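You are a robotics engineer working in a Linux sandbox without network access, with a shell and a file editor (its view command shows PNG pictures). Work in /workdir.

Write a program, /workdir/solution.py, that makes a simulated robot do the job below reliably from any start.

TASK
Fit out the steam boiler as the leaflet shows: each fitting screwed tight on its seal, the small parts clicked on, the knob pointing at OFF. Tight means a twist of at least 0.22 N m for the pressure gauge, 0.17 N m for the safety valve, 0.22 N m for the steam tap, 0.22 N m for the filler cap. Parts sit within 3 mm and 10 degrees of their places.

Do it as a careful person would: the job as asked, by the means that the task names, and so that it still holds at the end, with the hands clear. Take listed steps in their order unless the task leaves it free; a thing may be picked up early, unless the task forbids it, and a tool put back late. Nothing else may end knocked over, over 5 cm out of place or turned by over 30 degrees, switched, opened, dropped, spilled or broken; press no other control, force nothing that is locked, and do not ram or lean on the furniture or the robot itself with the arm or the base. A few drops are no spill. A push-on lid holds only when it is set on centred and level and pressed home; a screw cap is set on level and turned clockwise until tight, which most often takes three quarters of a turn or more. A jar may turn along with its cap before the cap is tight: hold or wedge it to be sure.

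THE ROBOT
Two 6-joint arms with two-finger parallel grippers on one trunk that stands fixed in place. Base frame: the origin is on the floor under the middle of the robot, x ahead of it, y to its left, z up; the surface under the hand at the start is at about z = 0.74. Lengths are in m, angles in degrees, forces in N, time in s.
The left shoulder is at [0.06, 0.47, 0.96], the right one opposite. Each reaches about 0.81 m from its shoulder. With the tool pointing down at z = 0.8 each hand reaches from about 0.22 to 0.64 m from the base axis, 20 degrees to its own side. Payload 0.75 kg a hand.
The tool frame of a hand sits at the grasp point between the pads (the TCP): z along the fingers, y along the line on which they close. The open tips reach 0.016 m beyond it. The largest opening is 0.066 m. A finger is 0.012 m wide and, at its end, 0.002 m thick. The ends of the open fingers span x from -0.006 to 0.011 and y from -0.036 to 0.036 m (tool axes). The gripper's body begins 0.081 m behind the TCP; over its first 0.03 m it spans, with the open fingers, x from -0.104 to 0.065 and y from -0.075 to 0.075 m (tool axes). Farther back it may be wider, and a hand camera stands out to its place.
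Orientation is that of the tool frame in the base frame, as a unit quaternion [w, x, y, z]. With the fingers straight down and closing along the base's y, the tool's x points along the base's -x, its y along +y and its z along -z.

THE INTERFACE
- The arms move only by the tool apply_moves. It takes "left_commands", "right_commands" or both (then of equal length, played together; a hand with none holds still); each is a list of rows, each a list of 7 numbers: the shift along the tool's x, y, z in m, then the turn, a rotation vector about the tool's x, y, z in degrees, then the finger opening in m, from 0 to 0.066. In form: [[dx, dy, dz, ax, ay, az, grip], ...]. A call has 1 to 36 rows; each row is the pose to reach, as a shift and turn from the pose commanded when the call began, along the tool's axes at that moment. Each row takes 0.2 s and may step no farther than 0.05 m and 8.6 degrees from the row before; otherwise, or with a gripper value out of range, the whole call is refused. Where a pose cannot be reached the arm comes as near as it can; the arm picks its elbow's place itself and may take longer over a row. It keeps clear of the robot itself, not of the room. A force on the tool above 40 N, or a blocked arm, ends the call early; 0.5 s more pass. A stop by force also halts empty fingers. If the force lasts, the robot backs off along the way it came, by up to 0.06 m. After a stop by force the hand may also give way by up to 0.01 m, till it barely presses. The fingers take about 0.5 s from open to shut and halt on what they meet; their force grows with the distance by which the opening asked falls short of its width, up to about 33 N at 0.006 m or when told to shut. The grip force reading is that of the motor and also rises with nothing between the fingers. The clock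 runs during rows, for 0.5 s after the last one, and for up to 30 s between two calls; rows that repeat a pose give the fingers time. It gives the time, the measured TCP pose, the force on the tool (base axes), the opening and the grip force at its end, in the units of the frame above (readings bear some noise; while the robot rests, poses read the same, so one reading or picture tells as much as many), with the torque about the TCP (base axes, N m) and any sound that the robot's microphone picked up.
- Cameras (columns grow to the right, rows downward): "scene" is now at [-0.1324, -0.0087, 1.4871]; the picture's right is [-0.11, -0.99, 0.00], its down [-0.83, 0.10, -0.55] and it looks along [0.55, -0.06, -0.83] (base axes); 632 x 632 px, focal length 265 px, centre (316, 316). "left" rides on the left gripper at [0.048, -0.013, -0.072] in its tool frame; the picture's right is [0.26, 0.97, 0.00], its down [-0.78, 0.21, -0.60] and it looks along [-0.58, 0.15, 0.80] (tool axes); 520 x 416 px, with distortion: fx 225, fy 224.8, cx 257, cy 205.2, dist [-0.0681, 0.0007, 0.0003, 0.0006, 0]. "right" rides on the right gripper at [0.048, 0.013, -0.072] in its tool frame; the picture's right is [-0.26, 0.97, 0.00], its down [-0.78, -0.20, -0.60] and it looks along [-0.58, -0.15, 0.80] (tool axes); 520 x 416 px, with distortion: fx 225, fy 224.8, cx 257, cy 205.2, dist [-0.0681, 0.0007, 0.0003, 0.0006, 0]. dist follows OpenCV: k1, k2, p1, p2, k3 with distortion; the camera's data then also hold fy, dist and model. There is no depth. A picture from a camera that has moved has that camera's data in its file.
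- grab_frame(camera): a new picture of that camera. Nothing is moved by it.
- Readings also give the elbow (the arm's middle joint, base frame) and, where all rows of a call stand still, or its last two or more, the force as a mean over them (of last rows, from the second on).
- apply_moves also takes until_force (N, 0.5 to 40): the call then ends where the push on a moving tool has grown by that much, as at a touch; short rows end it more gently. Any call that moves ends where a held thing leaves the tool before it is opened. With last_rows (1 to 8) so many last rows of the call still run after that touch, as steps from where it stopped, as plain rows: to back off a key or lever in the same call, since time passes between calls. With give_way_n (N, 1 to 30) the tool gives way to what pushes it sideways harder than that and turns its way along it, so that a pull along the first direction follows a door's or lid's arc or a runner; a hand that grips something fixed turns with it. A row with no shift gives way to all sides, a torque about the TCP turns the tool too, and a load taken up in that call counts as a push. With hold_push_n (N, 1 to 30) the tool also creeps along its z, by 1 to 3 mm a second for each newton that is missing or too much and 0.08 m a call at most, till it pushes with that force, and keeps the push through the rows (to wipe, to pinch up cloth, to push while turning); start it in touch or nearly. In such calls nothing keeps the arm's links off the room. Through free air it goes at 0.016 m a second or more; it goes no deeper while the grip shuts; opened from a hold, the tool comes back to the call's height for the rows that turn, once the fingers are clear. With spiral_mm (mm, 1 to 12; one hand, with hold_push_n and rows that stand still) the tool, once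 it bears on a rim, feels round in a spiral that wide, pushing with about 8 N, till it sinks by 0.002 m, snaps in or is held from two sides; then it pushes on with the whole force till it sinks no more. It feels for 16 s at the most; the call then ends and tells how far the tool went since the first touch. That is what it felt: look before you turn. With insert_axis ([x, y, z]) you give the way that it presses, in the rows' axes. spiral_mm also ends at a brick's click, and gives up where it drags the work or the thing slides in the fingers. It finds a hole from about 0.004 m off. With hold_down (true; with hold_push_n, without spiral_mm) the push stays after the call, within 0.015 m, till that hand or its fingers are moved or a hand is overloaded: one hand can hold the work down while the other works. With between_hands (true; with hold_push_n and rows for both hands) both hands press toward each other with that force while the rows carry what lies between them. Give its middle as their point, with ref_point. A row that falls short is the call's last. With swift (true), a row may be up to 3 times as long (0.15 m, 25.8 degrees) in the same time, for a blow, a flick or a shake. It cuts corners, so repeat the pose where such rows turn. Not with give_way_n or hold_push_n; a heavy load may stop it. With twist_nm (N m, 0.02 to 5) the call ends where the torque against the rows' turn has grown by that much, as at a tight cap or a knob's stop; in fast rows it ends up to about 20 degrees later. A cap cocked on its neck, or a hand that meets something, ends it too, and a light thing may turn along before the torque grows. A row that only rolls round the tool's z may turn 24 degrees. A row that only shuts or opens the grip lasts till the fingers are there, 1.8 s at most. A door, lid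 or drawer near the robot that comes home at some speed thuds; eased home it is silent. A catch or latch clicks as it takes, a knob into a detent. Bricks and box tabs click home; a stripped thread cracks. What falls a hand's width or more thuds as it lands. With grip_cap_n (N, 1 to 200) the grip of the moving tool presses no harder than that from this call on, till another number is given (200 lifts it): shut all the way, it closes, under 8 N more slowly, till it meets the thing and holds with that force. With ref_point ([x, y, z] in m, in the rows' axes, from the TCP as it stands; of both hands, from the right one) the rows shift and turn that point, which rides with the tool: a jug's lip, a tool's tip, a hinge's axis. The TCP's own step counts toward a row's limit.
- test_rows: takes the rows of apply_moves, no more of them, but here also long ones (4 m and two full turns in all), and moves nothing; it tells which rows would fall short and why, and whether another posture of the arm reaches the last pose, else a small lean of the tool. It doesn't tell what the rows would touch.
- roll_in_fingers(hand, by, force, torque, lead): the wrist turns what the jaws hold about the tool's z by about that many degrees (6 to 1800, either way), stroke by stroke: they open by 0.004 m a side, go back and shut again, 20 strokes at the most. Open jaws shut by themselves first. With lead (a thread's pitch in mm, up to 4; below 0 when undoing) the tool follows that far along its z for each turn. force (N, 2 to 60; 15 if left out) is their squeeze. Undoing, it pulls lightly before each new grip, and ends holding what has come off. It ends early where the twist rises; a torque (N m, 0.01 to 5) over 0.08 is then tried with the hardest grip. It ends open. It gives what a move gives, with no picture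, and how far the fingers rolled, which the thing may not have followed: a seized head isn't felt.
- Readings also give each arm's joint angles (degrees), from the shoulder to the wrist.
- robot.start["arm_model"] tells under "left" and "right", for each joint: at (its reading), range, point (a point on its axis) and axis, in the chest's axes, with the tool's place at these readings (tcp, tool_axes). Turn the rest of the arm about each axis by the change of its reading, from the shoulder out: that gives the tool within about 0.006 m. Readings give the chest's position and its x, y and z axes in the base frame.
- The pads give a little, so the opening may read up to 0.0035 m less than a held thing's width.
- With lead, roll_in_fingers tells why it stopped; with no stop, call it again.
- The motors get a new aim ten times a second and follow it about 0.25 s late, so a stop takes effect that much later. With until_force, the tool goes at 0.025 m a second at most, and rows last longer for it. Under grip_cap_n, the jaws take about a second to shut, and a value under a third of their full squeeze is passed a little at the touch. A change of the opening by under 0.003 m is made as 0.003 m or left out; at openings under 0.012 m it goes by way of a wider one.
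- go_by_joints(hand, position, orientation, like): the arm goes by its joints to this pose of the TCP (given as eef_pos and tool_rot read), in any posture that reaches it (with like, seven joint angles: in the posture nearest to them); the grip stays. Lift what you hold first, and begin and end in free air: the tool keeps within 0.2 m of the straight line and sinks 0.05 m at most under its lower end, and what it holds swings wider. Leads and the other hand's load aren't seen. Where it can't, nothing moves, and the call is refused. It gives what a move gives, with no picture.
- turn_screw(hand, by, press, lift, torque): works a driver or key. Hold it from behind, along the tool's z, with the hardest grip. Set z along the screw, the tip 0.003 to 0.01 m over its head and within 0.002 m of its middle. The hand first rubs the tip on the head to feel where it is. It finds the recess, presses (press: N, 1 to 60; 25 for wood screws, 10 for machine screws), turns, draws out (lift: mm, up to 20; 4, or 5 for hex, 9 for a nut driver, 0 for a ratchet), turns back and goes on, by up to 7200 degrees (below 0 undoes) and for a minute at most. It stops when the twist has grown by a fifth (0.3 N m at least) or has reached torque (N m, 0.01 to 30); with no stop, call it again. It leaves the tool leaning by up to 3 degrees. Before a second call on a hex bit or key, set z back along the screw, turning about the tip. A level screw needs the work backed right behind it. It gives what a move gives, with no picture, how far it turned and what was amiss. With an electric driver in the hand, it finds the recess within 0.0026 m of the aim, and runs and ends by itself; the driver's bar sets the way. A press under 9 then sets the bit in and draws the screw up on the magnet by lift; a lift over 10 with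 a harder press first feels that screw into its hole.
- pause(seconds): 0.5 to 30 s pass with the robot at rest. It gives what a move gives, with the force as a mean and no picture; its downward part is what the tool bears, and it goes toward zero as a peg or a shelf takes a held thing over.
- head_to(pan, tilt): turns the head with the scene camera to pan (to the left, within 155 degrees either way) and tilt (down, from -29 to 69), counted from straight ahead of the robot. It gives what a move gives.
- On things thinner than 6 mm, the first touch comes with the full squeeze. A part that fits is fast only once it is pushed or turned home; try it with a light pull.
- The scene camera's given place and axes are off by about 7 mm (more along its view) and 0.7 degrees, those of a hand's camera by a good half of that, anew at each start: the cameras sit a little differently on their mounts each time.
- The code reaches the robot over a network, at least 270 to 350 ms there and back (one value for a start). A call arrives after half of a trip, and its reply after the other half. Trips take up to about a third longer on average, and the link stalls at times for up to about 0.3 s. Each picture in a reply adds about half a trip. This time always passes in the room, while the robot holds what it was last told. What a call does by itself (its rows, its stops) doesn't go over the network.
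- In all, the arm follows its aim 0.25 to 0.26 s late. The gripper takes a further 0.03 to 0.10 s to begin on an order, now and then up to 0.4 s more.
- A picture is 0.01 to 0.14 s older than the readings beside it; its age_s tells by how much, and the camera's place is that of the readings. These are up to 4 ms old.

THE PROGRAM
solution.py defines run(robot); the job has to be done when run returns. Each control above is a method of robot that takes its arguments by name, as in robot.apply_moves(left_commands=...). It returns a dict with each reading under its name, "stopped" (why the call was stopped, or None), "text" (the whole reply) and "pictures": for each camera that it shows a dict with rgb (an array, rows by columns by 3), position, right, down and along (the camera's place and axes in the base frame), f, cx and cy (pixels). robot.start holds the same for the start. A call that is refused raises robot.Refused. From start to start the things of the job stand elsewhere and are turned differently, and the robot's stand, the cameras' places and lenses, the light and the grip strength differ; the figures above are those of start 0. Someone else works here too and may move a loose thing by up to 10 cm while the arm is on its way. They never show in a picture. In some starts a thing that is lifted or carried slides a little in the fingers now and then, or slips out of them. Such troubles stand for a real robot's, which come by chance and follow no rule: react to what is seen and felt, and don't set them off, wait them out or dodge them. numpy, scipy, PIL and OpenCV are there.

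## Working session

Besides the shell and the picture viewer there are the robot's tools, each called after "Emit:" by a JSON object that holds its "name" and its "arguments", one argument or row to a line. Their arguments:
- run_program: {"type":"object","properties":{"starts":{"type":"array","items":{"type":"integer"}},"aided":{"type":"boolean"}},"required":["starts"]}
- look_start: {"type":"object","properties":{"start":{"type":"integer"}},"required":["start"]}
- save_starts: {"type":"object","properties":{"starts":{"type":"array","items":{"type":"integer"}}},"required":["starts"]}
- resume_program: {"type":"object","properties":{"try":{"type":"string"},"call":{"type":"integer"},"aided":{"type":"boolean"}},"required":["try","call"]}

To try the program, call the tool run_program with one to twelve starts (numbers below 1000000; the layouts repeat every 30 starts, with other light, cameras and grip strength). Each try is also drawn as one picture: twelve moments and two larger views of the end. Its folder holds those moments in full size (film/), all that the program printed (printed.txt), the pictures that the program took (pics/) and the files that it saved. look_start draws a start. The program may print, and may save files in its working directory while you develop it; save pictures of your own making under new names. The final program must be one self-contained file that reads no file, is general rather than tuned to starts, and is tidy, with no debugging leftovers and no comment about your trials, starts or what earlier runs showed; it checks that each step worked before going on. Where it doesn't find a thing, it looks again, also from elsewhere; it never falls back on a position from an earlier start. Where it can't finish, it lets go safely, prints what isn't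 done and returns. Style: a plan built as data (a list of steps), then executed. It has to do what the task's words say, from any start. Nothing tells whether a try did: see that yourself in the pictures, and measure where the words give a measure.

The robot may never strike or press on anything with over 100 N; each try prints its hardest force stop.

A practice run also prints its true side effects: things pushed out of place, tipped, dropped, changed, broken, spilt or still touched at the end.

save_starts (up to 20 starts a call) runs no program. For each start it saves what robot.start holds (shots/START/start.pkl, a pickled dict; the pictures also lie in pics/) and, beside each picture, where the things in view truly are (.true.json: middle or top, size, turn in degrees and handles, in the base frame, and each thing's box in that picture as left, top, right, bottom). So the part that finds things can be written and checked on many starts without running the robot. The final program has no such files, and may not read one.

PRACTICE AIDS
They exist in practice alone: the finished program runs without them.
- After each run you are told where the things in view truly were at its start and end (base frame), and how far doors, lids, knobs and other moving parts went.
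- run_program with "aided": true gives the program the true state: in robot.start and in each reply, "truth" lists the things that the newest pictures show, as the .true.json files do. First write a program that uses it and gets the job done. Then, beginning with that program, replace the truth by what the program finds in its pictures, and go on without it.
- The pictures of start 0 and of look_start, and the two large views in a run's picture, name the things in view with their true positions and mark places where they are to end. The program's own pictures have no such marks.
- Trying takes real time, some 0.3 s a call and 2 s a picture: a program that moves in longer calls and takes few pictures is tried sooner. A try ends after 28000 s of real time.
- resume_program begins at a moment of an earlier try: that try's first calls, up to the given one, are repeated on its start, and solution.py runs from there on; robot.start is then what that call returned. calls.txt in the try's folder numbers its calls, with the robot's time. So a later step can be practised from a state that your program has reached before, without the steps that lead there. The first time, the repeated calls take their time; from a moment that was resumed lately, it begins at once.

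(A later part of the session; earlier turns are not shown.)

```bash
cd /workdir && cat src/a_*.py src/b_*.py src/c_*.py
```

```text
import re
from collections import namedtuple
from contextlib import suppress
from functools import cached_property

import cv2
import numpy as np
from scipy.spatial import ConvexHull
from scipy.spatial.transform import Rotation

# ---------------------------------------------------------------------------- rigid geometry
# Poses are 4x4 matrices, lengths are in metres and angles in degrees.

MM = 0.001
UP = np.array([0.0, 0.0, 1.0])
norm = np.linalg.norm


def unit(v):
    return np.asarray(v, float) / np.maximum(norm(v, axis=-1, keepdims=True), 1e-12)


def ramp(value, low, high):
    return np.clip((value - low) / (high - low), 0, 1)


def turn(vector):
    return Rotation.from_rotvec(np.radians(vector)).as_matrix()


def turn_of(R):
    return Rotation.from_matrix(R).as_rotvec(degrees=True)


def pose(p=(0, 0, 0), R=None):
    T = np.eye(4)
    T[:3, 3] = p
    if R is not None:
        T[:3, :3] = R
    return T


def identities(shape):
    return np.tile(np.eye(4), shape + (1, 1))


def rot(axis, angle):
    """The turn about the axis 'x', 'y' or 'z'; an array of angles gives an array of poses."""
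    i, j = {'x': (1, 2), 'y': (2, 0), 'z': (0, 1)}[axis]
    T = identities(np.shape(angle))
    T[..., i, i] = T[..., j, j] = np.cos(np.radians(angle))
    T[..., j, i] = np.sin(np.radians(angle))
    T[..., i, j] = -T[..., j, i]
    return T


def shift(x=0.0, y=0.0, z=0.0):
    T = identities(np.broadcast(x, y, z).shape)
    T[..., 0, 3], T[..., 1, 3], T[..., 2, 3] = x, y, z
    return T


def above(T, height):
    return shift(z=height) @ T


def inverse(T):
    return np.linalg.inv(T)


def apply(T, points):
    points = np.asarray(points, float)
    if points.ndim == 1:
        return T[..., :3, :3] @ points + T[..., :3, 3]
    return points @ np.swapaxes(T[..., :3, :3], -1, -2) + T[..., None, :3, 3]


def nudge(T, x, centre=None):
    """T shifted by x[:3] and turned by x[3:] about a centre, all in the outer frame."""
    x = np.asarray(x, float)
    centre = T[:3, 3] if centre is None else centre
    move = identities(x.shape[:-1])
    move[..., :3, :3] = turn(x[..., 3:6])
    move[..., :3, 3] = centre + x[..., :3] - move[..., :3, :3] @ centre
    return move @ T


def gap(A, B):
    """The nudge that takes pose B to pose A."""
    return np.r_[A[:3, 3] - B[:3, 3], turn_of(A[:3, :3] @ B[:3, :3].T)]


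def between(A, B, step=0.006, swing=3.0):
    """Poses along the straight way from A to B, both included."""
    x = gap(B, A)
    count = int(max(norm(x[:3]) / step, norm(x[3:]) / swing)) + 2
    return nudge(A, np.linspace(0, 1, count)[:, None] * x)


def wrap(angle, period=360.0):
    return (angle + period / 2) % period - period / 2


def heading(v):
    return np.degrees(np.arctan2(v[..., 1], v[..., 0]))


def angle_between(a, b):
    return np.degrees(np.arccos(np.clip((unit(a) * unit(b)).sum(-1), -1, 1)))


def tilt_of(T):
    return angle_between(T[..., :3, 2], UP)


# ---------------------------------------------------------------------------- the arms
# Joints: waist, shoulder, elbow, forearm roll, wrist pitch, wrist roll.

SIDES = ('left', 'right')
SIGN = {'left': 1, 'right': -1}
SHOULDER = {side: np.array([0.06, 0.47 * SIGN[side], 0.96]) for side in SIDES}
UPPER_ARM, CRANK, FOREARM, HAND = np.hypot(0.3, 0.06), np.degrees(np.arctan2(0.06, 0.3)), 0.3, 0.2
LOWEST = np.array([-110, -70, 27, -160, 15, -168.0])
HIGHEST = np.array([110, 68, 165, 160, 119, 168.0])
STIFFNESS = np.array([120, 200, 400, 58, 200, 20.0])  # N m per radian
STRAIN = 18  # N upward, a reading that the joints' friction does not account for
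WIDE = 0.066
TIP = np.array([0.0043, 0.0, 0.016])
RUB_LINES = np.array([0, 0, 0.7, 1.3, 1.9, 2.5, 3, 1.5, 0, -0.7, -1.3, -1.9, -2.5, -3, -3]) * MM


class Trouble(Exception):
    """A step went otherwise than planned."""


class Hopeless(Trouble):
    """A trouble that another try would not mend."""


def forward(side, q):
    """The tool pose at joint angles q."""
    q = np.moveaxis(np.asarray(q, float), -1, 0)
    return (shift(*SHOULDER[side]) @ rot('z', q[0]) @ rot('y', q[1]) @ shift(0.06, 0, 0.3) @ rot('y', q[2])
            @ shift(z=FOREARM) @ rot('z', q[3]) @ rot('y', q[4]) @ rot('z', q[5]) @ shift(z=HAND))


def solve(side, T):
    """The joint angles for tool pose T, with the elbow up and the wrist bent down."""
    wrist = T[..., :3, 3] - HAND * T[..., :3, 2] - SHOULDER[side]
    cosine = ((wrist ** 2).sum(-1) - UPPER_ARM ** 2 - FOREARM ** 2) / (2 * UPPER_ARM * FOREARM)
    bend = np.arccos(np.clip(cosine, -1, 1))
    pitch = np.arctan2(norm(wrist[..., :2], axis=-1), wrist[..., 2]) \
        - np.arctan2(FOREARM * np.sin(bend), UPPER_ARM + FOREARM * np.cos(bend))
    waist, shoulder, elbow = heading(wrist), np.degrees(pitch) - CRANK, np.degrees(bend) + CRANK
    M = rot('y', -shoulder - elbow) @ rot('z', -waist) @ T
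    return np.stack([waist, shoulder, elbow, heading(M[..., :2, 2]), tilt_of(M),
                     heading(M[..., 2, :2] * [-1, 1])], -1)


def slack(q):
    """Degrees left to the nearest working limit of a joint; negative beyond one."""
    return np.minimum(q - LOWEST, HIGHEST - q).min(-1)


def jacobian(side, q, point):
    """How a point on the tool shifts, and the tool turns, for a degree of each joint."""
    T = forward(side, np.vstack([q, q + 0.01 * np.eye(6)])) @ pose(point)
    return np.stack([gap(moved, T[0]) * 100 for moved in T[1:]], 1)


def nominal_mount(side):
    s = SIGN[side]
    axes = np.array([[0.2572 * s, 0.9663, 0], [-0.7755, 0.2064 * s, -0.5966], [-0.5765, 0.1534 * s, 0.8026]])
    return pose([0.048, -0.013 * s, -0.072], Rotation.from_matrix(axes.T).as_matrix())


def servo_model(q):
    """How far each joint sags from its aim, and how far friction makes it trail."""
    _, shoulder, elbow, roll, pitch, _ = np.moveaxis(np.radians(q), -1, 0)
    sine, cosine = np.sin(shoulder + elbow), np.cos(shoulder + elbow)
    upper, fore, one = 0.06 * np.cos(shoulder) + 0.3 * np.sin(shoulder), 0.3 * sine, np.ones(np.shape(roll))
    hand = HAND * (sine * np.cos(pitch) + cosine * np.sin(pitch) * np.cos(roll))
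    sag = [0 * one, 0.03 + 3.83 * upper + 2.31 * fore + 1.71 * hand, -0.35 + 2.43 * fore + 0.19 * hand,
           -2.7 * HAND * sine * np.sin(pitch) * np.sin(roll), 1.2 * hand, 0 * one]
    friction = [0.12 * one, 0.5 + 1.46 * upper + 1.36 * fore + 0.51 * hand, 0.05 + 1.68 * fore - 1.92 * hand,
                0.2 * one, 0.3 * one, 0.25 * one]
    return np.stack(sag, -1), np.stack(friction, -1)


class Arm:
    """One arm: what it was told, what it reads, and where it truly is."""

    def __init__(self, robot, side, pair):
        self.robot, self.side, self.pair = robot, side, pair
        self.offset = np.zeros(6)
        self.mount, self.stand = nominal_mount(side), np.eye(4)
        self.aim, self.in_step = None, False
        self.lean = np.zeros(6)
        self.grip = self.spread = WIDE
        self.held = self.grasp = self.in_hand = None
        self.clicks = 0
        self.take_reading(robot.start)

    def take_reading(self, reply):
        w, x, y, z = reply[self.side + '_tool_rot']
        read = pose(reply[self.side + '_eef_pos'], Rotation.from_quat([x, y, z, w]).as_matrix())
        self.read = solve(self.side, read)
        self.width, self.squeeze = reply[self.side + '_gripper_width'], reply[self.side + '_grasp_force']
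        self.force, self.torque = (np.array(reply[self.side + name]) for name in ('_contact_force', '_ft_torque'))
        self.stop, self.reply = reply['stopped'] or '', reply
        self.in_step &= not self.stop  # a stop of either arm resets what both were told
        self.clicks += bool(re.search('heard.*(snap|click)', reply['text']))

    def call(self, control, **arguments):
        try:
            reply = getattr(self.robot, control)(**arguments)
        except self.robot.Refused as refusal:
            raise Trouble(f'the {self.side} arm refused a move: {refusal}') from refusal
        for arm in self.pair.values():
            arm.take_reading(reply)

    @property
    def cradling(self):
        return self.held is not None and self.grasp.hold.loose

    @property
    def q(self):
        return self.read + self.offset

    @property
    def tool(self):
        return self.tool_at(self.q)

    def tool_at(self, q):
        return self.stand @ forward(self.side, q)

    def joints_for(self, T):
        return solve(self.side, inverse(self.stand) @ T)

    def jump(self, q):
        """Goes by the joints through free air, which also makes the commanded pose known."""
        aim = q - self.offset - servo_model(q)[0]
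        T = forward(self.side, aim)
        x, y, z, w = Rotation.from_matrix(T[:3, :3]).as_quat()
        like = np.insert(aim * [-SIGN[self.side], 1, 1, -SIGN[self.side], 1, -SIGN[self.side]], 2, 0)
        self.call('go_by_joints', hand=self.side, position=T[:3, 3].tolist(), orientation=[w, x, y, z],
                  like=like.tolist())
        self.aim, self.in_step, self.lean = aim, True, np.zeros(6)

    def command(self, aims, pace=1.0, wait=0, **options):
        """Plays a path of commanded joint angles; pace is the share of the top speed."""
        aims = np.vstack([self.aim, aims])
        T = forward(self.side, aims)
        swing = Rotation.from_matrix(np.swapaxes(T[:-1, :3, :3], 1, 2) @ T[1:, :3, :3]).magnitude()
        lengths = np.maximum.reduce([norm(np.diff(T[:, :3, 3], axis=0), axis=1) / 0.042, np.degrees(swing) / 7.6,
                                     np.abs(np.diff(aims, axis=0)).max(1) / 10]) / pace
        clock = np.r_[0, np.cumsum(lengths + 1e-9)]
        ticks = np.linspace(0, clock[-1], int(clock[-1]) + 2)[1:]
        aims = np.stack([np.interp(ticks, clock, joint) for joint in aims.T], 1)
        aims = np.vstack([aims, np.tile(aims[-1], (wait, 1))])
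        while len(aims):
            steps = inverse(forward(self.side, self.aim)) @ forward(self.side, aims[:36])
            turns = turn_of(steps[:, :3, :3])
            count = 1 + int(np.cumprod(norm(np.diff(turns, axis=0), axis=1) < 8.5).sum())
            rows = np.c_[steps[:, :3, 3], turns, np.full(len(steps), self.grip)][:count]
            lead = self.aim - self.read
            self.call('apply_moves', **{self.side + '_commands': rows.tolist()}, **options)
            if self.cradling and 'left the tool' in self.stop:  # a cradled ring rattles between the pads
                row = re.search(r'row (\d+)', self.stop)
                aims, lean = aims[min(int(row[1]) if row else count, len(aims) - 1):], self.lean
                self.jump(self.q)
                self.lean = lean
            elif self.stop or 'out of reach' in self.reply['text']:
                self.aim = self.read + (-servo_model(self.q)[0] if self.stop else np.clip(lead, -2, 2))
                self.in_step = False
                return False
            else:
                self.aim, aims = aims[count - 1], aims[count:]
        return True

    def insist(self, went):
        if not went:
            raise Trouble(f'the {self.side} arm was stopped: {self.stop or "out of reach"}')

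    def follow(self, path, **options):
        """Leads the joints along a path of true angles, allowing for their sag and friction."""
        path = np.vstack([self.q, path])
        leans = [self.lean]
        for step in np.diff(path, axis=0):
            leans.append(np.clip(leans[-1] + step / 0.2, -1, 1))
        path, leans = np.insert(path, 1, path[0], 0), np.insert(leans, 1, leans[1], 0)
        sag, friction = servo_model(path)
        aims = path - self.offset - sag + 0.85 * friction * leans
        aims += (self.aim - aims[0]) * np.exp(-norm(path - path[0], axis=1, keepdims=True) / 40)
        self.lean = leans[-1]
        return self.command(aims[1:], **options)

    def slide(self, T, **options):
        """Moves the tool along a straight line."""
        path = self.joints_for(between(self.tool, T)[1:])
        if slack(path).min() < min(-5, slack(self.q) - 1):
            raise Trouble('the arm cannot reach that far')
        return self.follow(path, **options)

    def bear(self, T, point, force):
        """Aims at T, and beyond it by as much as makes a point on the tool push straight down with this force."""
        q = self.joints_for(T)
        sag, friction = servo_model(q)
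        torques = np.degrees(jacobian(self.side, self.q, point)[:3]).T @ (-UP * force)
        lead = np.degrees(torques / STIFFNESS) + 0.85 * friction * np.eye(6)[1]
        return self.command([q - self.offset - sag + lead], pace=0.15)

    def relax(self):
        """Makes the arm carry just its own weight where it is."""
        self.lean = np.zeros(6)
        self.command([self.read - servo_model(self.q)[0]], pace=0.3)

    def step_to(self, aim, way=1):
        """Takes a small step; a shoulder that is to go that way is first led to where it stops sticking."""
        if way * (aim[1] - self.aim[1]) > 0:
            sag, friction = servo_model(self.q)
            aim[1] += way * max(0, way * (self.read - sag - self.aim)[1] + 0.85 * friction[1])
            self.lean[1] = way
        self.insist(self.command([aim], wait=1))

    def step_down(self, error, drop, point):
        """Sinks by a step, and takes out most of what a point on the tool is off sideways and in its attitude."""
        aim = self.tool_at(self.aim)
        step = error * [0.6, 0.6, 0, 0.4, 0.4, 0.4] - drop * np.eye(6)[2]
        self.step_to(self.joints_for(nudge(aim, step, apply(aim, point))))

    def inch(self, error, drop, point):
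        """A finer step: down or up by the shoulder alone, and sideways by the wrist, which has the least play."""
        rates, step = jacobian(self.side, self.q, point)[:3], np.zeros(6)
        across = error[:2] * 0.9 / max(1, norm(error[:2]) / (2 * MM))
        way = np.sign(drop)
        step[1] = way * max(0, way * np.linalg.solve(rates[:, [1, 3, 4]], np.r_[across, -drop])[0])
        step[3:5] = np.linalg.solve(rates[:2, 3:5], across - rates[:2, 1] * step[1])
        self.step_to(self.aim + np.clip(step, -3, 3), way)

    def twist(self, T):
        """The torque on the hand about the axis of pose T, with the joints' friction in it."""
        return (self.torque + np.cross(self.tool[:3, 3] - T[:3, 3], self.force)) @ T[:3, 2]

    def error(self, T, point):
        return gap(T @ pose(point), self.tool @ pose(point))

    def home_in(self, T, point, across):
        """Comes down on T till a point on the tool is no farther off sideways than that, or a few steps at that
        height have not got it there."""
        heights = []
        while len(heights) < 18 and np.sum(np.less(heights, 3 * MM)) < 10 and self.force[2] < STRAIN:
            error = self.error(T, point)
            heights.append(-error[2])
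            if heights[-1] < MM and norm(error[:2]) < across:
                return
            if heights[-1] > 3 * MM and len(heights) > 4 and heights[-5] - heights[-1] < 1.2 * MM:
                break
            drop = np.clip(0.65 * heights[-1], 0, (6 if heights[-1] > 0.012 else 3.5) * MM) * (heights[-1] > 0.6 * MM)
            (self.step_down if heights[-1] > 4 * MM else self.inch)(error, drop, point)
        if self.error(T, point)[2] < -4 * MM:
            raise Trouble(f'something is in the way of the {self.side} hand')

    def sink(self, T, point, patience=3):
        """Sinks toward T till it is there or bears lightly on something; returns the height left."""
        heights = [-self.error(T, point)[2]]
        while heights[-1] > 0.5 * MM and self.force[2] < STRAIN \
                and (len(heights) <= patience or heights[-1 - patience] - heights[-1] > 1.5 * MM):
            self.inch(self.error(T, point), np.clip(heights[-1], 1.2 * MM, 2.5 * MM), point)
            heights.append(-self.error(T, point)[2])
        return heights[-1]

    def ease_up(self, height, point):
        """Lifts a point on the tool straight up, step by step."""
        T = above(self.tool, height)
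        for _ in range(10):
            if self.error(T, point)[2] > 0:
                self.inch(self.error(T, point), -3 * MM, point)

    def rub(self, T, point):
        """Rubs a point on the tool to and fro over T, line by line, till it drops; returns T moved to that place.
        The shoulder stays as it is, and so does its light push."""
        along = unit(self.tool[:3, 1] * [1, 1, 0])
        axes, weights = np.array([np.cross(along, UP), along]), np.array([5000] * 3 + [1] * 3)
        moves = (np.linalg.pinv(weights[:, None] * jacobian(self.side, self.q, point) * [1, 0, 1, 1, 1, 1]) * weights)[:, :3]
        first = error = self.error(T, point)
        aim, lag, play = self.aim + moves @ (first[:3] * [1, 1, 0]), 0.0, np.array([2.5, -2.5]) * MM
        for i, line in enumerate(RUB_LINES):
            wanted = np.array([line, (-1) ** i * 3 * MM])
            self.insist(self.command([aim + moves @ axes.T @ (wanted + [lag, play[i % 2]])], pace=0.06))
            error = self.error(T, point)
            if error[2] - first[2] > 1.6 * MM:
                break
            short = wanted + axes @ error[:3]
            lag, play[i % 2] = np.clip([lag + 0.6 * short[0], play[i % 2] + short[1]], -0.009, 0.009)
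        self.insist(self.command([aim - moves @ (error[:3] * [1, 1, 0])], pace=0.1))
        return pose(-error[:3] * [1, 1, 0]) @ T

    def push(self, T, point, hardest, enough=99):
        """Pushes down ever harder, till there is a click or it bears at T with enough force; returns the height
        left."""
        force, clicks, counter = 3, self.clicks, np.zeros(3)
        left = self.sink(T, point)
        while force <= hardest and self.clicks == clicks:
            went = self.bear(pose(counter) @ above(T, left - 0.002), point, force)
            error = self.error(T, point)[:3]
            before, left, counter = left, -error[2], np.clip(counter + error * [0.7, 0.7, 0], -0.005, 0.005)
            if not went or left < -2.5 * MM or left < 2 * MM and before - left < 0.3 * MM and force >= enough:
                break
            force += 3 * (before - left < 2.5 * MM)
        self.relax()
        return left


# ---------------------------------------------------------------------------- free space

TABLE = 0.74


class Bulk:
    """A box or an upright cylinder in its own frame, for keeping clear of."""

    def __init__(self, T, half, round_=False):
        self.T, self.half, self.round = T, np.asarray(half, float), round_
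        self.back, self.radius = inverse(T), norm(half)

    def moved(self, T):
        return Bulk(T @ self.T, self.half, self.round)

    def distance(self, points):
        d = np.abs(points @ self.back[:3, :3].T + self.back[:3, 3])
        if self.round:
            d = np.stack([np.hypot(d[..., 0], d[..., 1]), d[..., 2]], -1)
        d -= self.half[-d.shape[-1]:]
        return norm(np.maximum(d, 0), axis=-1) + np.minimum(d.max(-1), 0)

    def surface(self):
        """Points spread over the outside."""
        heights = np.linspace(-1, 1, int(self.half[2] / 0.006) + 2)
        angles = np.radians(np.arange(0, 360, 30))
        ring = np.c_[np.cos(angles), np.sin(angles)] if self.round else \
            np.array([(1, 1), (1, -1), (-1, 1), (-1, -1)])
        return apply(self.T, np.array([[x, y, z] for z in heights for x, y in ring]) * self.half)


def post(radius, low, high, at=(0, 0)):
    """A cylinder from sizes in mm."""
    return Bulk(shift(at[0] * MM, at[1] * MM, (low + high) / 2 * MM),
                np.array([radius, radius, (high - low) / 2]) * MM, True)


def slab(x, y, z):
    """A box from its spans in mm."""
    spans = np.array([x, y, z]) * MM
    return Bulk(pose(spans.mean(1)), np.diff(spans)[:, 0] / 2)


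def finger_section(z):
    """The spans of a finger at z along the tool: across it, and outward from the half opening (mm)."""
    return [np.interp(z, [-55, 16], ends) for ends in ((-26.4, -0.65), (23.35, 9.17), (7.13, 0), (32.9, 1.93))]


def gripper_balls():
    """Balls (x, y, z, radius in mm) that cover one finger, and those that cover the rest of the hand."""
    finger = []
    for z in (16, 11, 5, -2, -10, -19, -29, -40, -52, -66):
        low, high, inner, outer = finger_section(z)
        high = 29 if z < -45 else high
        finger += [(x, y, z, (16 - z) * 0.04) for x in np.linspace(low, high, 3)
                   for y in ((inner, outer) if z > -15 else (inner, (inner + outer) / 2, outer))]
    body = [(x, y, -97, 19) for x in (-16, 16) for y in np.linspace(-62, 62, 7)]
    body += [(55, y, -88, 18) for y in (-14, 14)] + [(38, 0, -97, 16)]
    body += [(x, y, z, 14) for x, z in ((-96, -110), (-78, -119), (-50, -118)) for y in (-10, 10)]
    body += [(x, y, z, 5) for x, z in ((-100, -96), (-83, -104), (-65, -112), (-109, -116)) for y in (-20, -7, 7, 20)]
    body += [(0, 0, z, 48) for z in (-145, -180, -215)]
    return np.array(finger) * MM, np.array(body) * MM


FINGER_BALLS, BODY_BALLS = gripper_balls()


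def hand_balls(width):
    finger = FINGER_BALLS + [0, width / 2, 0, 0]
    return np.vstack([finger, finger * [1, -1, 1, 1], BODY_BALLS])


def clearance(tools, balls, bulks, enough=0.03):
    """For each tool pose, the least gap between the balls that ride on it and the table or a bulk."""
    tools = tools.reshape(-1, 4, 4)
    points = apply(tools, balls[:, :3])
    points[..., 2] += 2.5 * MM * (balls[:, 2] > 0.004)  # fingertips may come right down on what is below them
    gaps = np.minimum((points[..., 2] - TABLE - balls[:, 3]).min(1), enough)
    coarse = apply(tools, np.array([(0, 0, -0.02), (0, 0, -0.13)]))
    reach = [np.max((norm(balls[:, :3] - (0, 0, z), axis=1) + balls[:, 3])[part], initial=0) + enough
             for z, part in ((-0.02, balls[:, 2] > -0.06), (-0.13, balls[:, 2] <= -0.06))]
    for bulk in bulks:
        near = (bulk.distance(coarse) < reach).any(1) & (gaps > -0.004)
        if near.any():
            gaps[near] = np.minimum(gaps[near], (bulk.distance(points[near]) - balls[:, 3]).min(1))
    return gaps


def joint_line(a, b):
    count = int(np.max(np.abs(b - a) * [1, 1, 0.8, 0.3, 0.35, 0.2]) / 1.5) + 2
    return np.linspace(a, b, count)


def lifted(arm, q, height):
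    """The joint angles that put the tool that much higher, and nearer to the shoulder if need be."""
    T = arm.tool_at(q)
    inward = unit((SHOULDER[arm.side] - T[:3, 3]) * [1, 1, 0])
    options = arm.joints_for(np.array([pose(UP * height + inward * d) @ T for d in np.arange(0, 0.16, 0.005)]))
    return next((option for option in options if slack(option) > -4 and option[2] > min(q[2] - 8, 45)), q)


def route(arm, start, goal, balls, bulks, margin=0.025):
    """A joint path that keeps a margin, less only where it leaves its start and nears its goal."""
    ends = arm.tool_at(np.array([start, goal]))
    end_gaps = clearance(ends, balls, bulks)

    def line_is_free(a, b):
        T = arm.tool_at(joint_line(a, b))
        wanted = [gap_ - 0.002 + 0.2 * norm(T[:, :3, 3] - end[:3, 3], axis=1) for gap_, end in zip(end_gaps, ends)]
        return np.all(clearance(T, balls, bulks) >= np.minimum(margin, np.minimum(*wanted)))

    heights = (0, 0.04, 0.08, 0.13, 0.19, 0.26)
    leaving, nearing = ([q if h == 0 else lifted(arm, q, h) for h in heights] for q in (start, goal))
    ways = [[start, leaving[i], nearing[j], goal] for i in range(6) for j in range(6)]
    ways.sort(key=lambda way: sum(len(joint_line(a, b)) for a, b in zip(way, way[1:])))
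    rng = np.random.default_rng(0)
    for _ in range(40):
        via = (start + goal) / 2 + rng.normal(size=6) * [20, 12, 15, 20, 15, 20] + [0, -25, 10, 0, 0, 0]
        ways.append([start, leaving[rng.integers(4)], np.clip(via, LOWEST, HIGHEST), nearing[rng.integers(4)], goal])
    checked = {}
    for way in ways:
        for a, b in zip(way, way[1:]):
            key = a.tobytes() + b.tobytes()
            if key not in checked:
                checked[key] = line_is_free(a, b)
            if not checked[key]:
                break
        else:
            return np.vstack([start] + [joint_line(a, b)[1:] for a, b in zip(way, way[1:])])
    return None
```

```bash
cd /workdir && cat src/d_*.py src/e_*.py
```

```text
# ---------------------------------------------------------------------------- shapes, as cameras see them

RED, GREEN, BLUE, BRASS, STEEL, GREY, BLACK, WHITE, PALE, WOOD, VAGUE, HOLE, NOTHING = range(13)


class Solid:
    """A convex body of one material, lofted through rings of corner points."""

    def __init__(self, rings, material):
        a = np.asarray(rings, float)
        b = np.roll(a, -1, 1)
        count, sides = a.shape[:2]
        self.material, self.rings, self.corners = material, a, a.reshape(-1, 3)
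        self.centre = self.corners.mean(0)
        self.radius = norm(self.corners - self.centre, axis=1).max()
        caps = [np.cross(a[i], b[i]).sum(0) for i in (0, -1)]
        normals = unit(np.vstack([np.cross(b[1:] - a[:-1], a[1:] - b[:-1]).reshape(-1, 3), caps]))
        on_face = np.vstack([((a[1:] + b[:-1]) / 2).reshape(-1, 3), a[0, 0], a[-1, 0]])
        self.normals = normals * np.sign(((on_face - self.centre) * normals).sum(1))[:, None]
        self.offsets = (self.normals * on_face).sum(1)
        walls = np.arange((count - 1) * sides).reshape(count - 1, sides)
        bands = np.vstack([np.full(sides, walls.size), walls, np.full(sides, walls.size + 1)])
        self.start = np.vstack([a.reshape(-1, 3), a[:-1].reshape(-1, 3)])
        self.end = np.vstack([b.reshape(-1, 3), a[1:].reshape(-1, 3)])
        self.faces = np.c_[np.r_[bands[:-1].ravel(), walls.ravel()],
                           np.r_[bands[1:].ravel(), np.roll(walls, 1, 1).ravel()]]

    def moved(self, T):
        return Solid(apply(T, self.rings), self.material)

    def hit(self, eye, rays):
        """Distance along each unit ray to this solid, infinite where the ray misses it."""
        slope = rays @ self.normals.T + 1e-12
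        t = (self.offsets - self.normals @ eye) / slope
        enter = np.where(slope < 0, t, -np.inf).max(1)
        leave = np.where(slope > 0, t, np.inf).min(1)
        return np.where((enter < leave) & (enter > 0), enter, np.inf)

    def outline(self, eye):
        """Start, end and outward direction of the edges that bound this solid as seen from the eye."""
        front = self.normals @ eye > self.offsets
        edges = front[self.faces[:, 0]] != front[self.faces[:, 1]]
        return self.start[edges], self.end[edges], self.normals[self.faces[edges]].sum(1)


def lathe(material, profile, at=(0, 0), sides=24, phase=0.0, frame=None):
    """A turned solid from (radius, height) pairs in mm; with few sides, a prism."""
    angles = np.radians(phase + np.arange(sides) * 360 / sides)
    grow = 1 + 3.3 / sides ** 2 if sides > 10 else 1.0
    rings = np.array([np.c_[at[0] + r * grow * np.cos(angles), at[1] + r * grow * np.sin(angles),
                            np.full(sides, z)] for r, z in profile]) * MM
    return Solid(rings if frame is None else apply(frame, rings), material)


def drum(material, radius, low, high, chamfer=0.0, **placing):
    top = [(radius, high - chamfer), (radius - chamfer, high)] if chamfer else [(radius, high)]
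    return lathe(material, [(radius, low)] + top, **placing)


def loft(material, *sections):
    """A solid through rectangles, each given as (x span, y span, height) in mm."""
    return Solid(np.array([[(x[0], y[0], z), (x[1], y[0], z), (x[1], y[1], z), (x[0], y[1], z)]
                           for x, y, z in sections]) * MM, material)


def block(material, x, y, z):
    return loft(material, (x, y, z[0]), (x, y, z[1]))


def washer(material, inner, outer, height, pieces=18):
    """The pieces of a flat ring, from sizes in mm."""
    angles = np.linspace(0, 2 * np.pi, pieces + 1)
    spokes = np.c_[np.cos(angles), np.sin(angles), 0 * angles] * (1 + 3.3 / pieces ** 2)
    return [Solid((np.array([inner * a, outer * a, outer * b, inner * b]) + [[[0, 0, 0]], [[0, 0, height]]]) * MM,
                  material) for a, b in zip(spokes, spokes[1:])]


def within_cone(centres, radii, rays):
    """Which balls each ray from the origin passes through: one row for a ball."""
    along = np.maximum(centres @ rays.T, 0)
    return (centres ** 2).sum(-1)[..., None] - along ** 2 < np.square(radii)[..., None]


class Shape:
    """Solids that move as one."""

    def __init__(self, *solids):
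        self.solids = solids
        self.centres = np.array([solid.centre for solid in solids])
        self.radii = np.array([solid.radius for solid in solids])
        self.corners = np.vstack([solid.corners for solid in solids])
        self.centre = (self.corners.min(0) + self.corners.max(0)) / 2
        self.radius = norm(self.corners - self.centre, axis=1).max()

    def squashed(self, across, squash):
        """This shape, which is a ring's, made that much narrower along a direction."""
        spokes = [unit(solid.rings * [1, 1, 0]) for solid in self.solids]
        return Shape(*(Solid(solid.rings + squash * out * (0.5 - (out @ across)[..., None] ** 2), solid.material)
                       for solid, out in zip(self.solids, spokes)))

    @cached_property
    def skin(self):
        """Points spread evenly over the open faces, with their normals and materials; the length
        of a normal is the point's weight, which makes small patches of a colour count for more."""
        rng, samples = np.random.default_rng(0), []
        hulls = [ConvexHull(solid.corners) for solid in self.solids]
        density = 300 / sum(hull.area for hull in hulls)
        for solid, hull in zip(self.solids, hulls):
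            a, b, c = np.moveaxis(solid.corners[hull.simplices], 1, 0)
            areas = np.cumsum(norm(np.cross(b - a, c - a), axis=1)) / 2 * density
            faces = np.searchsorted(areas, np.arange(rng.random(), areas[-1]))
            points = np.einsum('nk,nkd->nd', rng.dirichlet([1, 1, 1], len(faces)), solid.corners[hull.simplices[faces]])
            samples.append(np.c_[points, hull.equations[faces, :3], np.full(len(faces), solid.material)])
        samples = np.vstack(samples)
        outside = samples[:, :3] + 0.02 * MM * samples[:, 3:6]
        buried = np.any([(outside @ solid.normals.T < solid.offsets).all(1) for solid in self.solids], 0)
        samples = samples[~buried & (samples[:, 6] < VAGUE)]
        materials = samples[:, 6].astype(int)
        return samples[:, :3], samples[:, 3:6] / np.sqrt(np.bincount(materials)[materials, None] + 3), materials


def cast(bodies, rays):
    """Distance and material of what each ray meets first; bodies are (shape, pose in the camera's frame)."""
    distance, material = np.full(len(rays), np.inf), np.full(len(rays), NOTHING)
    for shape, T in bodies:
        near = np.flatnonzero(within_cone(apply(T, shape.centre), shape.radius, rays))
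        if not len(near):
            continue
        eye, local = -T[:3, 3] @ T[:3, :3], rays[near] @ T[:3, :3]
        for solid, passes in zip(shape.solids, within_cone(shape.centres - eye, shape.radii, local)):
            if passes.any():
                t, which = solid.hit(eye, local[passes]), near[passes]
                closer = t < distance[which]
                distance[which[closer]], material[which[closer]] = t[closer], solid.material
    return distance, material


# ---------------------------------------------------------------------------- fitting shapes to pictures

TONES = np.array([(1 / 3, 1 / 3, 1 / 3), (1, -1, 0), (0.5, 0.5, -1)])


def material_maps(rgb):
    """For each material, how much each pixel looks like it, from 0 to 255."""
    r, g, b = cv2.split(cv2.GaussianBlur(rgb.astype(np.float32) / 255, (0, 0), 0.7))
    high, low = np.maximum(np.maximum(r, g), b), np.minimum(np.minimum(r, g), b)
    scale = high + 0.06
    red = ramp((r - g - np.maximum(g - b, 0)) / scale, 0.18, 0.36)
    yellow = (g - b) / (g + 0.03)
    gleam = ramp(g / scale, 0.82, 0.88) * ramp(yellow, 0.08, 0.18) * ramp(r, 0.8, 0.95)
    brass = np.maximum(ramp(yellow, 0.41, 0.55) * (r > 0.9 * g) * (r < 2.2 * g), gleam)
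    colourless = ramp((high - low + 0.5 * (r - b)) / scale, 0.42, 0.24)
    brown = ramp((r - b) / scale, 0.15, 0.3) * (1 - red) * (1 - brass) * (r > g)
    level = np.quantile(r[brown > 0.9], 0.5) if (brown > 0.9).any() else 0.5
    level = np.clip(level, 0.38, 0.62)
    grey = colourless * ramp(high, 0.13, 0.24)
    dark = np.maximum(ramp(high, 0.27, 0.17), ramp(high / cv2.blur(scale, (15, 15)), 0.72, 0.52))
    black = np.maximum(colourless * ramp(high, 0.75, 0.45), 0.8 * dark * (1 - brass) * (1 - red))
    maps = {RED: red, GREEN: ramp((g - np.maximum(r, b)) / scale, 0.05, 0.22), BLUE: ramp((b - r) / scale, 0.25, 0.45),
            BRASS: brass, STEEL: grey, GREY: grey, BLACK: black,
            WHITE: colourless * ramp(low, 0.5, 0.72), PALE: colourless * ramp(low / level, 0.7, 0.95),
            WOOD: brown * ramp(r / level, 1.25, 1.5), VAGUE: 0 * r, HOLE: 0 * r, NOTHING: brown * (1 - black)}
    return np.array([(maps[material] * 255).astype(np.uint8) for material in range(NOTHING + 1)])


class View:
    """One picture and the lens that took it."""

    def __init__(self, picture):
        self.rgb = np.ascontiguousarray(picture['rgb'], np.uint8)
        self.size = np.array(self.rgb.shape[1::-1])
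        self.focal = np.array([picture['f'], picture.get('fy', picture['f'])])
        self.middle = np.array([picture['cx'], picture['cy']])
        self.distortion = picture.get('dist', np.zeros(5))
        self.maps = material_maps(self.rgb)

    def project(self, points):
        x, y = np.moveaxis(points[..., :2] / np.maximum(points[..., 2:], 1e-3), -1, 0)
        k1, k2, p1, p2 = self.distortion[:4]
        square = np.minimum(x * x + y * y, 3.6)
        radial = 1 + square * (k1 + k2 * square)
        return np.stack([x * radial + 2 * p1 * x * y + p2 * (square + 2 * x * x),
                         y * radial + 2 * p2 * x * y + p1 * (square + 2 * y * y)], -1) * self.focal + self.middle

    def rays(self, pixels):
        rays = np.c_[(pixels - self.middle) / self.focal, np.ones(len(pixels))]
        for _ in range(8):
            rays[:, :2] += (pixels - self.project(rays)) / self.focal
        return unit(rays)

    def contains(self, pixels, border=4):
        return ((pixels > border) & (pixels < self.size - 1 - border)).all(-1)

    def cells(self, pixels, cell=1):
        """Row and column indices of the cells that hold these pixels."""
        index = ((np.clip(pixels, 0, self.size - 1) + 0.5) / cell).astype(int)
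        return index[..., 1], index[..., 0]

    def likeness(self, materials, pixels):
        return self.maps[(materials, *self.cells(pixels))] / 255


class Backdrop:
    """What the known bodies hide in a view, and which colours they account for."""
    CELL = 4

    def __init__(self, view, bodies):
        columns, rows = -(-view.size // self.CELL)
        pixels = (np.mgrid[:rows, :columns][::-1].reshape(2, -1).T + 0.5) * self.CELL - 0.5
        distance, material = (a.reshape(rows, columns) for a in cast(bodies, view.rays(pixels)))
        self.view, self.distance = view, distance
        colourless = (STEEL, GREY, BLACK, WHITE, PALE)
        self.fresh = np.array([cv2.erode((~np.isin(material, colourless if kind in colourless else kind))
                                         .astype(np.uint8), np.ones((3, 3))) for kind in range(NOTHING + 1)])

    def evidence(self, points, materials):
        """For points in the camera's frame: whether each would show, and whether its material shows there."""
        pixels = self.view.project(points)
        cells = self.view.cells(pixels, self.CELL)
        shows = self.view.contains(pixels) & (self.distance[cells] > norm(points, axis=-1) * 0.95 - 0.004)
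        return shows * self.fresh[(materials, *cells)], self.view.likeness(materials, pixels)

    def overlap(self, shape, poses):
        """How well the shape, at each pose, covers pixels of its own colours: 1 at best, 0 where unseen."""
        points, normals, materials = shape.skin
        points = apply(poses, points)
        facing = np.maximum(-(normals @ np.swapaxes(poses[:, :3, :3], 1, 2) * unit(points)).sum(-1), 0)
        shows, likeness = self.evidence(points, materials)
        return (facing * shows * (likeness - 0.35) / 0.65).sum(1) / (facing.sum(1) + 1e-9)


def search(score, covariance, seeds=None, rounds=8):
    """The parameters that score best near any of the seeds, bred from the best so far in ever smaller steps."""
    rng = np.random.default_rng(0)
    root = np.linalg.cholesky(covariance)
    seeds = np.zeros((1, len(root))) if seeds is None else seeds
    kept = np.c_[np.zeros(seeds.shape), seeds, score(seeds)]
    for i in range(rounds):
        young = np.resize(kept, (max(160, 3 * len(kept)), kept.shape[1]))
        z, seed = np.split(young[:, :-1], 2, axis=1)
        z += rng.normal(size=z.shape) * (rng.random(z.shape) < 0.6) * 1.2 * 0.7 ** i
        young[:, -1] = score(seed + z @ root.T) - 0.006 * (z ** 2).sum(1)
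        kept = np.vstack([kept, young])
        kept = kept[np.argsort(-kept[:, -1])[:max(4, 32 >> i // 2)]]
    z, seed = np.split(kept[0, :-1], 2)
    return seed + root @ z, kept[0, -1]


class Outline:
    """The open outline of a shape in a view, and the picture's edges that lie nearest to it."""

    def __init__(self, view, shape, T, others, reach):
        eye = -T[:3, 3] @ T[:3, :3]
        edges = [solid.outline(eye) for solid in shape.solids]
        inner = np.repeat([solid.material for solid in shape.solids], [len(edge[0]) for edge in edges])
        start, end, outward = (np.vstack(column) for column in zip(*edges))
        start, end, outward = apply(T, start), apply(T, end), outward @ T[:3, :3].T
        lengths = norm(np.cross(unit(start), unit(end)), axis=1) * view.focal[0]
        marks = np.arange(1.0, lengths.sum(), max(2.5, lengths.sum() / 700))
        i = np.searchsorted(np.cumsum(lengths), marks)
        points = end[i] + ((np.cumsum(lengths)[i] - marks) / lengths[i])[:, None] * (start - end)[i]
        framed = view.contains(view.project(points)) & (points[:, 2] > 0.55 * norm(points[:, :2], axis=1))
        points, i = points[framed], i[framed]
        side = unit(np.cross(points, (end - start)[i]))
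        side *= np.sign((side * outward[i]).sum(1) + 1e-12)[:, None] / view.focal[0]
        rays = np.vstack([unit(unit(points) + k * side) for k in (-1.5, 0.3, 1.5)])
        distance, material = (a.reshape(3, -1) for a in cast([(shape, T)] + others, rays))
        depth = norm(points, axis=1)
        alone = (material[1] == material[2]) | (material[1] == VAGUE)
        open_ = (material[0] == inner[i]) & (material[2] != inner[i]) & alone \
            & (distance[1] > depth - 0.0015) & (distance[2] > depth - 0.006)
        self.points, self.count = points[open_], open_.sum()
        if self.count:
            self.match(view, unit(end - start)[i][open_], side[open_], inner[i][open_], material[2][open_], reach)

    def match(self, view, tangent, side, inner, outer, reach):
        pixels = view.project(self.points)
        along = unit(view.project(self.points + 1e-4 * tangent) - pixels)
        across = along[:, ::-1] * [1, -1]
        across *= np.sign(((view.project(self.points + 0.02 * side) - pixels) * across).sum(1))[:, None]
        steps = np.arange(-reach - 2, reach + 2.01, 0.5)
        line = pixels[:, None] + steps[:, None] * across[:, None]
        tones = sum(cv2.remap(view.rgb, (line + k * along[:, None]).astype(np.float32), None, cv2.INTER_CUBIC,
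                              borderMode=cv2.BORDER_REPLICATE) / 765 for k in (-0.8, 0, 0.8)) @ TONES.T
        slope = norm(tones[:, 2:] - tones[:, :-2], axis=2)
        before, here, after = slope[:, 2:-4], slope[:, 3:-3], slope[:, 4:-2]
        fall = [maps[:, :-8] - maps[:, 8:] for maps in (view.likeness(m[:, None], line) for m in (inner, outer))]
        contrast = np.clip(np.maximum(fall[0], 0.5 * (fall[0] - fall[1])) + 0.5 * (inner == VAGUE)[:, None], 0, 1)
        merit = here / (here + 0.08) * (0.4 + 0.6 * contrast) * np.exp(-0.5 * (steps[4:-4] / (0.8 * reach)) ** 2)
        merit *= (here >= before) & (here > after)
        best = np.arange(self.count), merit.argmax(1)
        a, b, c = before[best], here[best], after[best]
        self.offset = steps[4:-4][best[1]] + 0.25 * np.clip((a - c) / (a - 2 * b + c - 1e-9), -2, 2)
        self.weight = (merit[best] > 0) * b ** 2 / (b ** 2 + 0.04 ** 2) * (0.4 + 0.6 * contrast[best])
        moves = [np.broadcast_to(axis, self.points.shape) for axis in np.eye(3)]
        moves += [np.radians(np.cross(axis, self.points)) for axis in np.eye(3)]
        self.rates = np.stack([((view.project(self.points + 1e-6 * move) - pixels) * across).sum(1) * 1e6
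                               for move in moves], 1)

    @property
    def support(self):
        """How many points of the outline lie on an edge of the right colours."""
        return (self.weight * np.exp(-(self.offset / 1.2) ** 2)).sum() if self.count else 0.0


VIEW_DOUBT = np.diag([0.15 * MM] * 3 + [0.07] * 3) ** 2


def fit(targets, covariance, x=None, reaches=(6, 5, 4, 3, 2, 2)):
    """Moves parameters till outlines lie on edges. A target is (view, shape, place, other bodies), where
    place(x) is the shape's pose in that view. Returns the parameters, their covariance and the outlines."""
    prior = np.linalg.inv(covariance)
    x = np.zeros(len(prior)) if x is None else x
    probe = np.sqrt(np.diag(covariance)) * 1e-3
    for reach in reaches:
        outlines, terms = [], []
        for view, shape, place, others in targets:
            poses = place(np.vstack([x, x + np.diag(probe)]))
            outlines.append(Outline(view, shape, poses[0], others, reach))
            if outlines[-1].count > 5:
                moves = poses[1:] @ inverse(poses[0])
                terms.append((outlines[-1], np.c_[moves[:, :3, 3], turn_of(moves[:, :3, :3])].T / probe))
        twists = [np.zeros(6) for _ in terms]
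        for width in (0.8, 0.5, 0.35, 0.3):
            information, pull, sums = prior.copy(), -prior @ x, []
            for (outline, chain), twist in zip(terms, twists):
                weight = outline.weight / (1 + ((outline.rates @ twist - outline.offset) / (width * reach)) ** 2) ** 2
                H, g = outline.rates.T @ (weight[:, None] * outline.rates), outline.rates.T @ (weight * outline.offset)
                soften = np.linalg.inv(np.eye(6) + H @ VIEW_DOUBT)
                sums.append((soften @ H, soften @ g))
                information += chain.T @ sums[-1][0] @ chain
                pull += chain.T @ sums[-1][1]
            step = np.linalg.solve(information, pull)
            twists = [chain @ step + VIEW_DOUBT @ (g - H @ chain @ step) for (_, chain), (H, g) in zip(terms, sums)]
        x = x + step
    return x, np.linalg.inv(information), outlines


def agreement(outlines):
    """The share of the outlines that the pictures bear out."""
    return sum(outline.support for outline in outlines) / (sum(outline.count for outline in outlines) + 10)


def vary(T, centre, x):
    """T turned about its own z by x[6], then nudged by x[:6] about a centre given in its own frame."""
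    return nudge(T, x[..., :6], apply(T, centre)) @ rot('z', x[..., 6])
```

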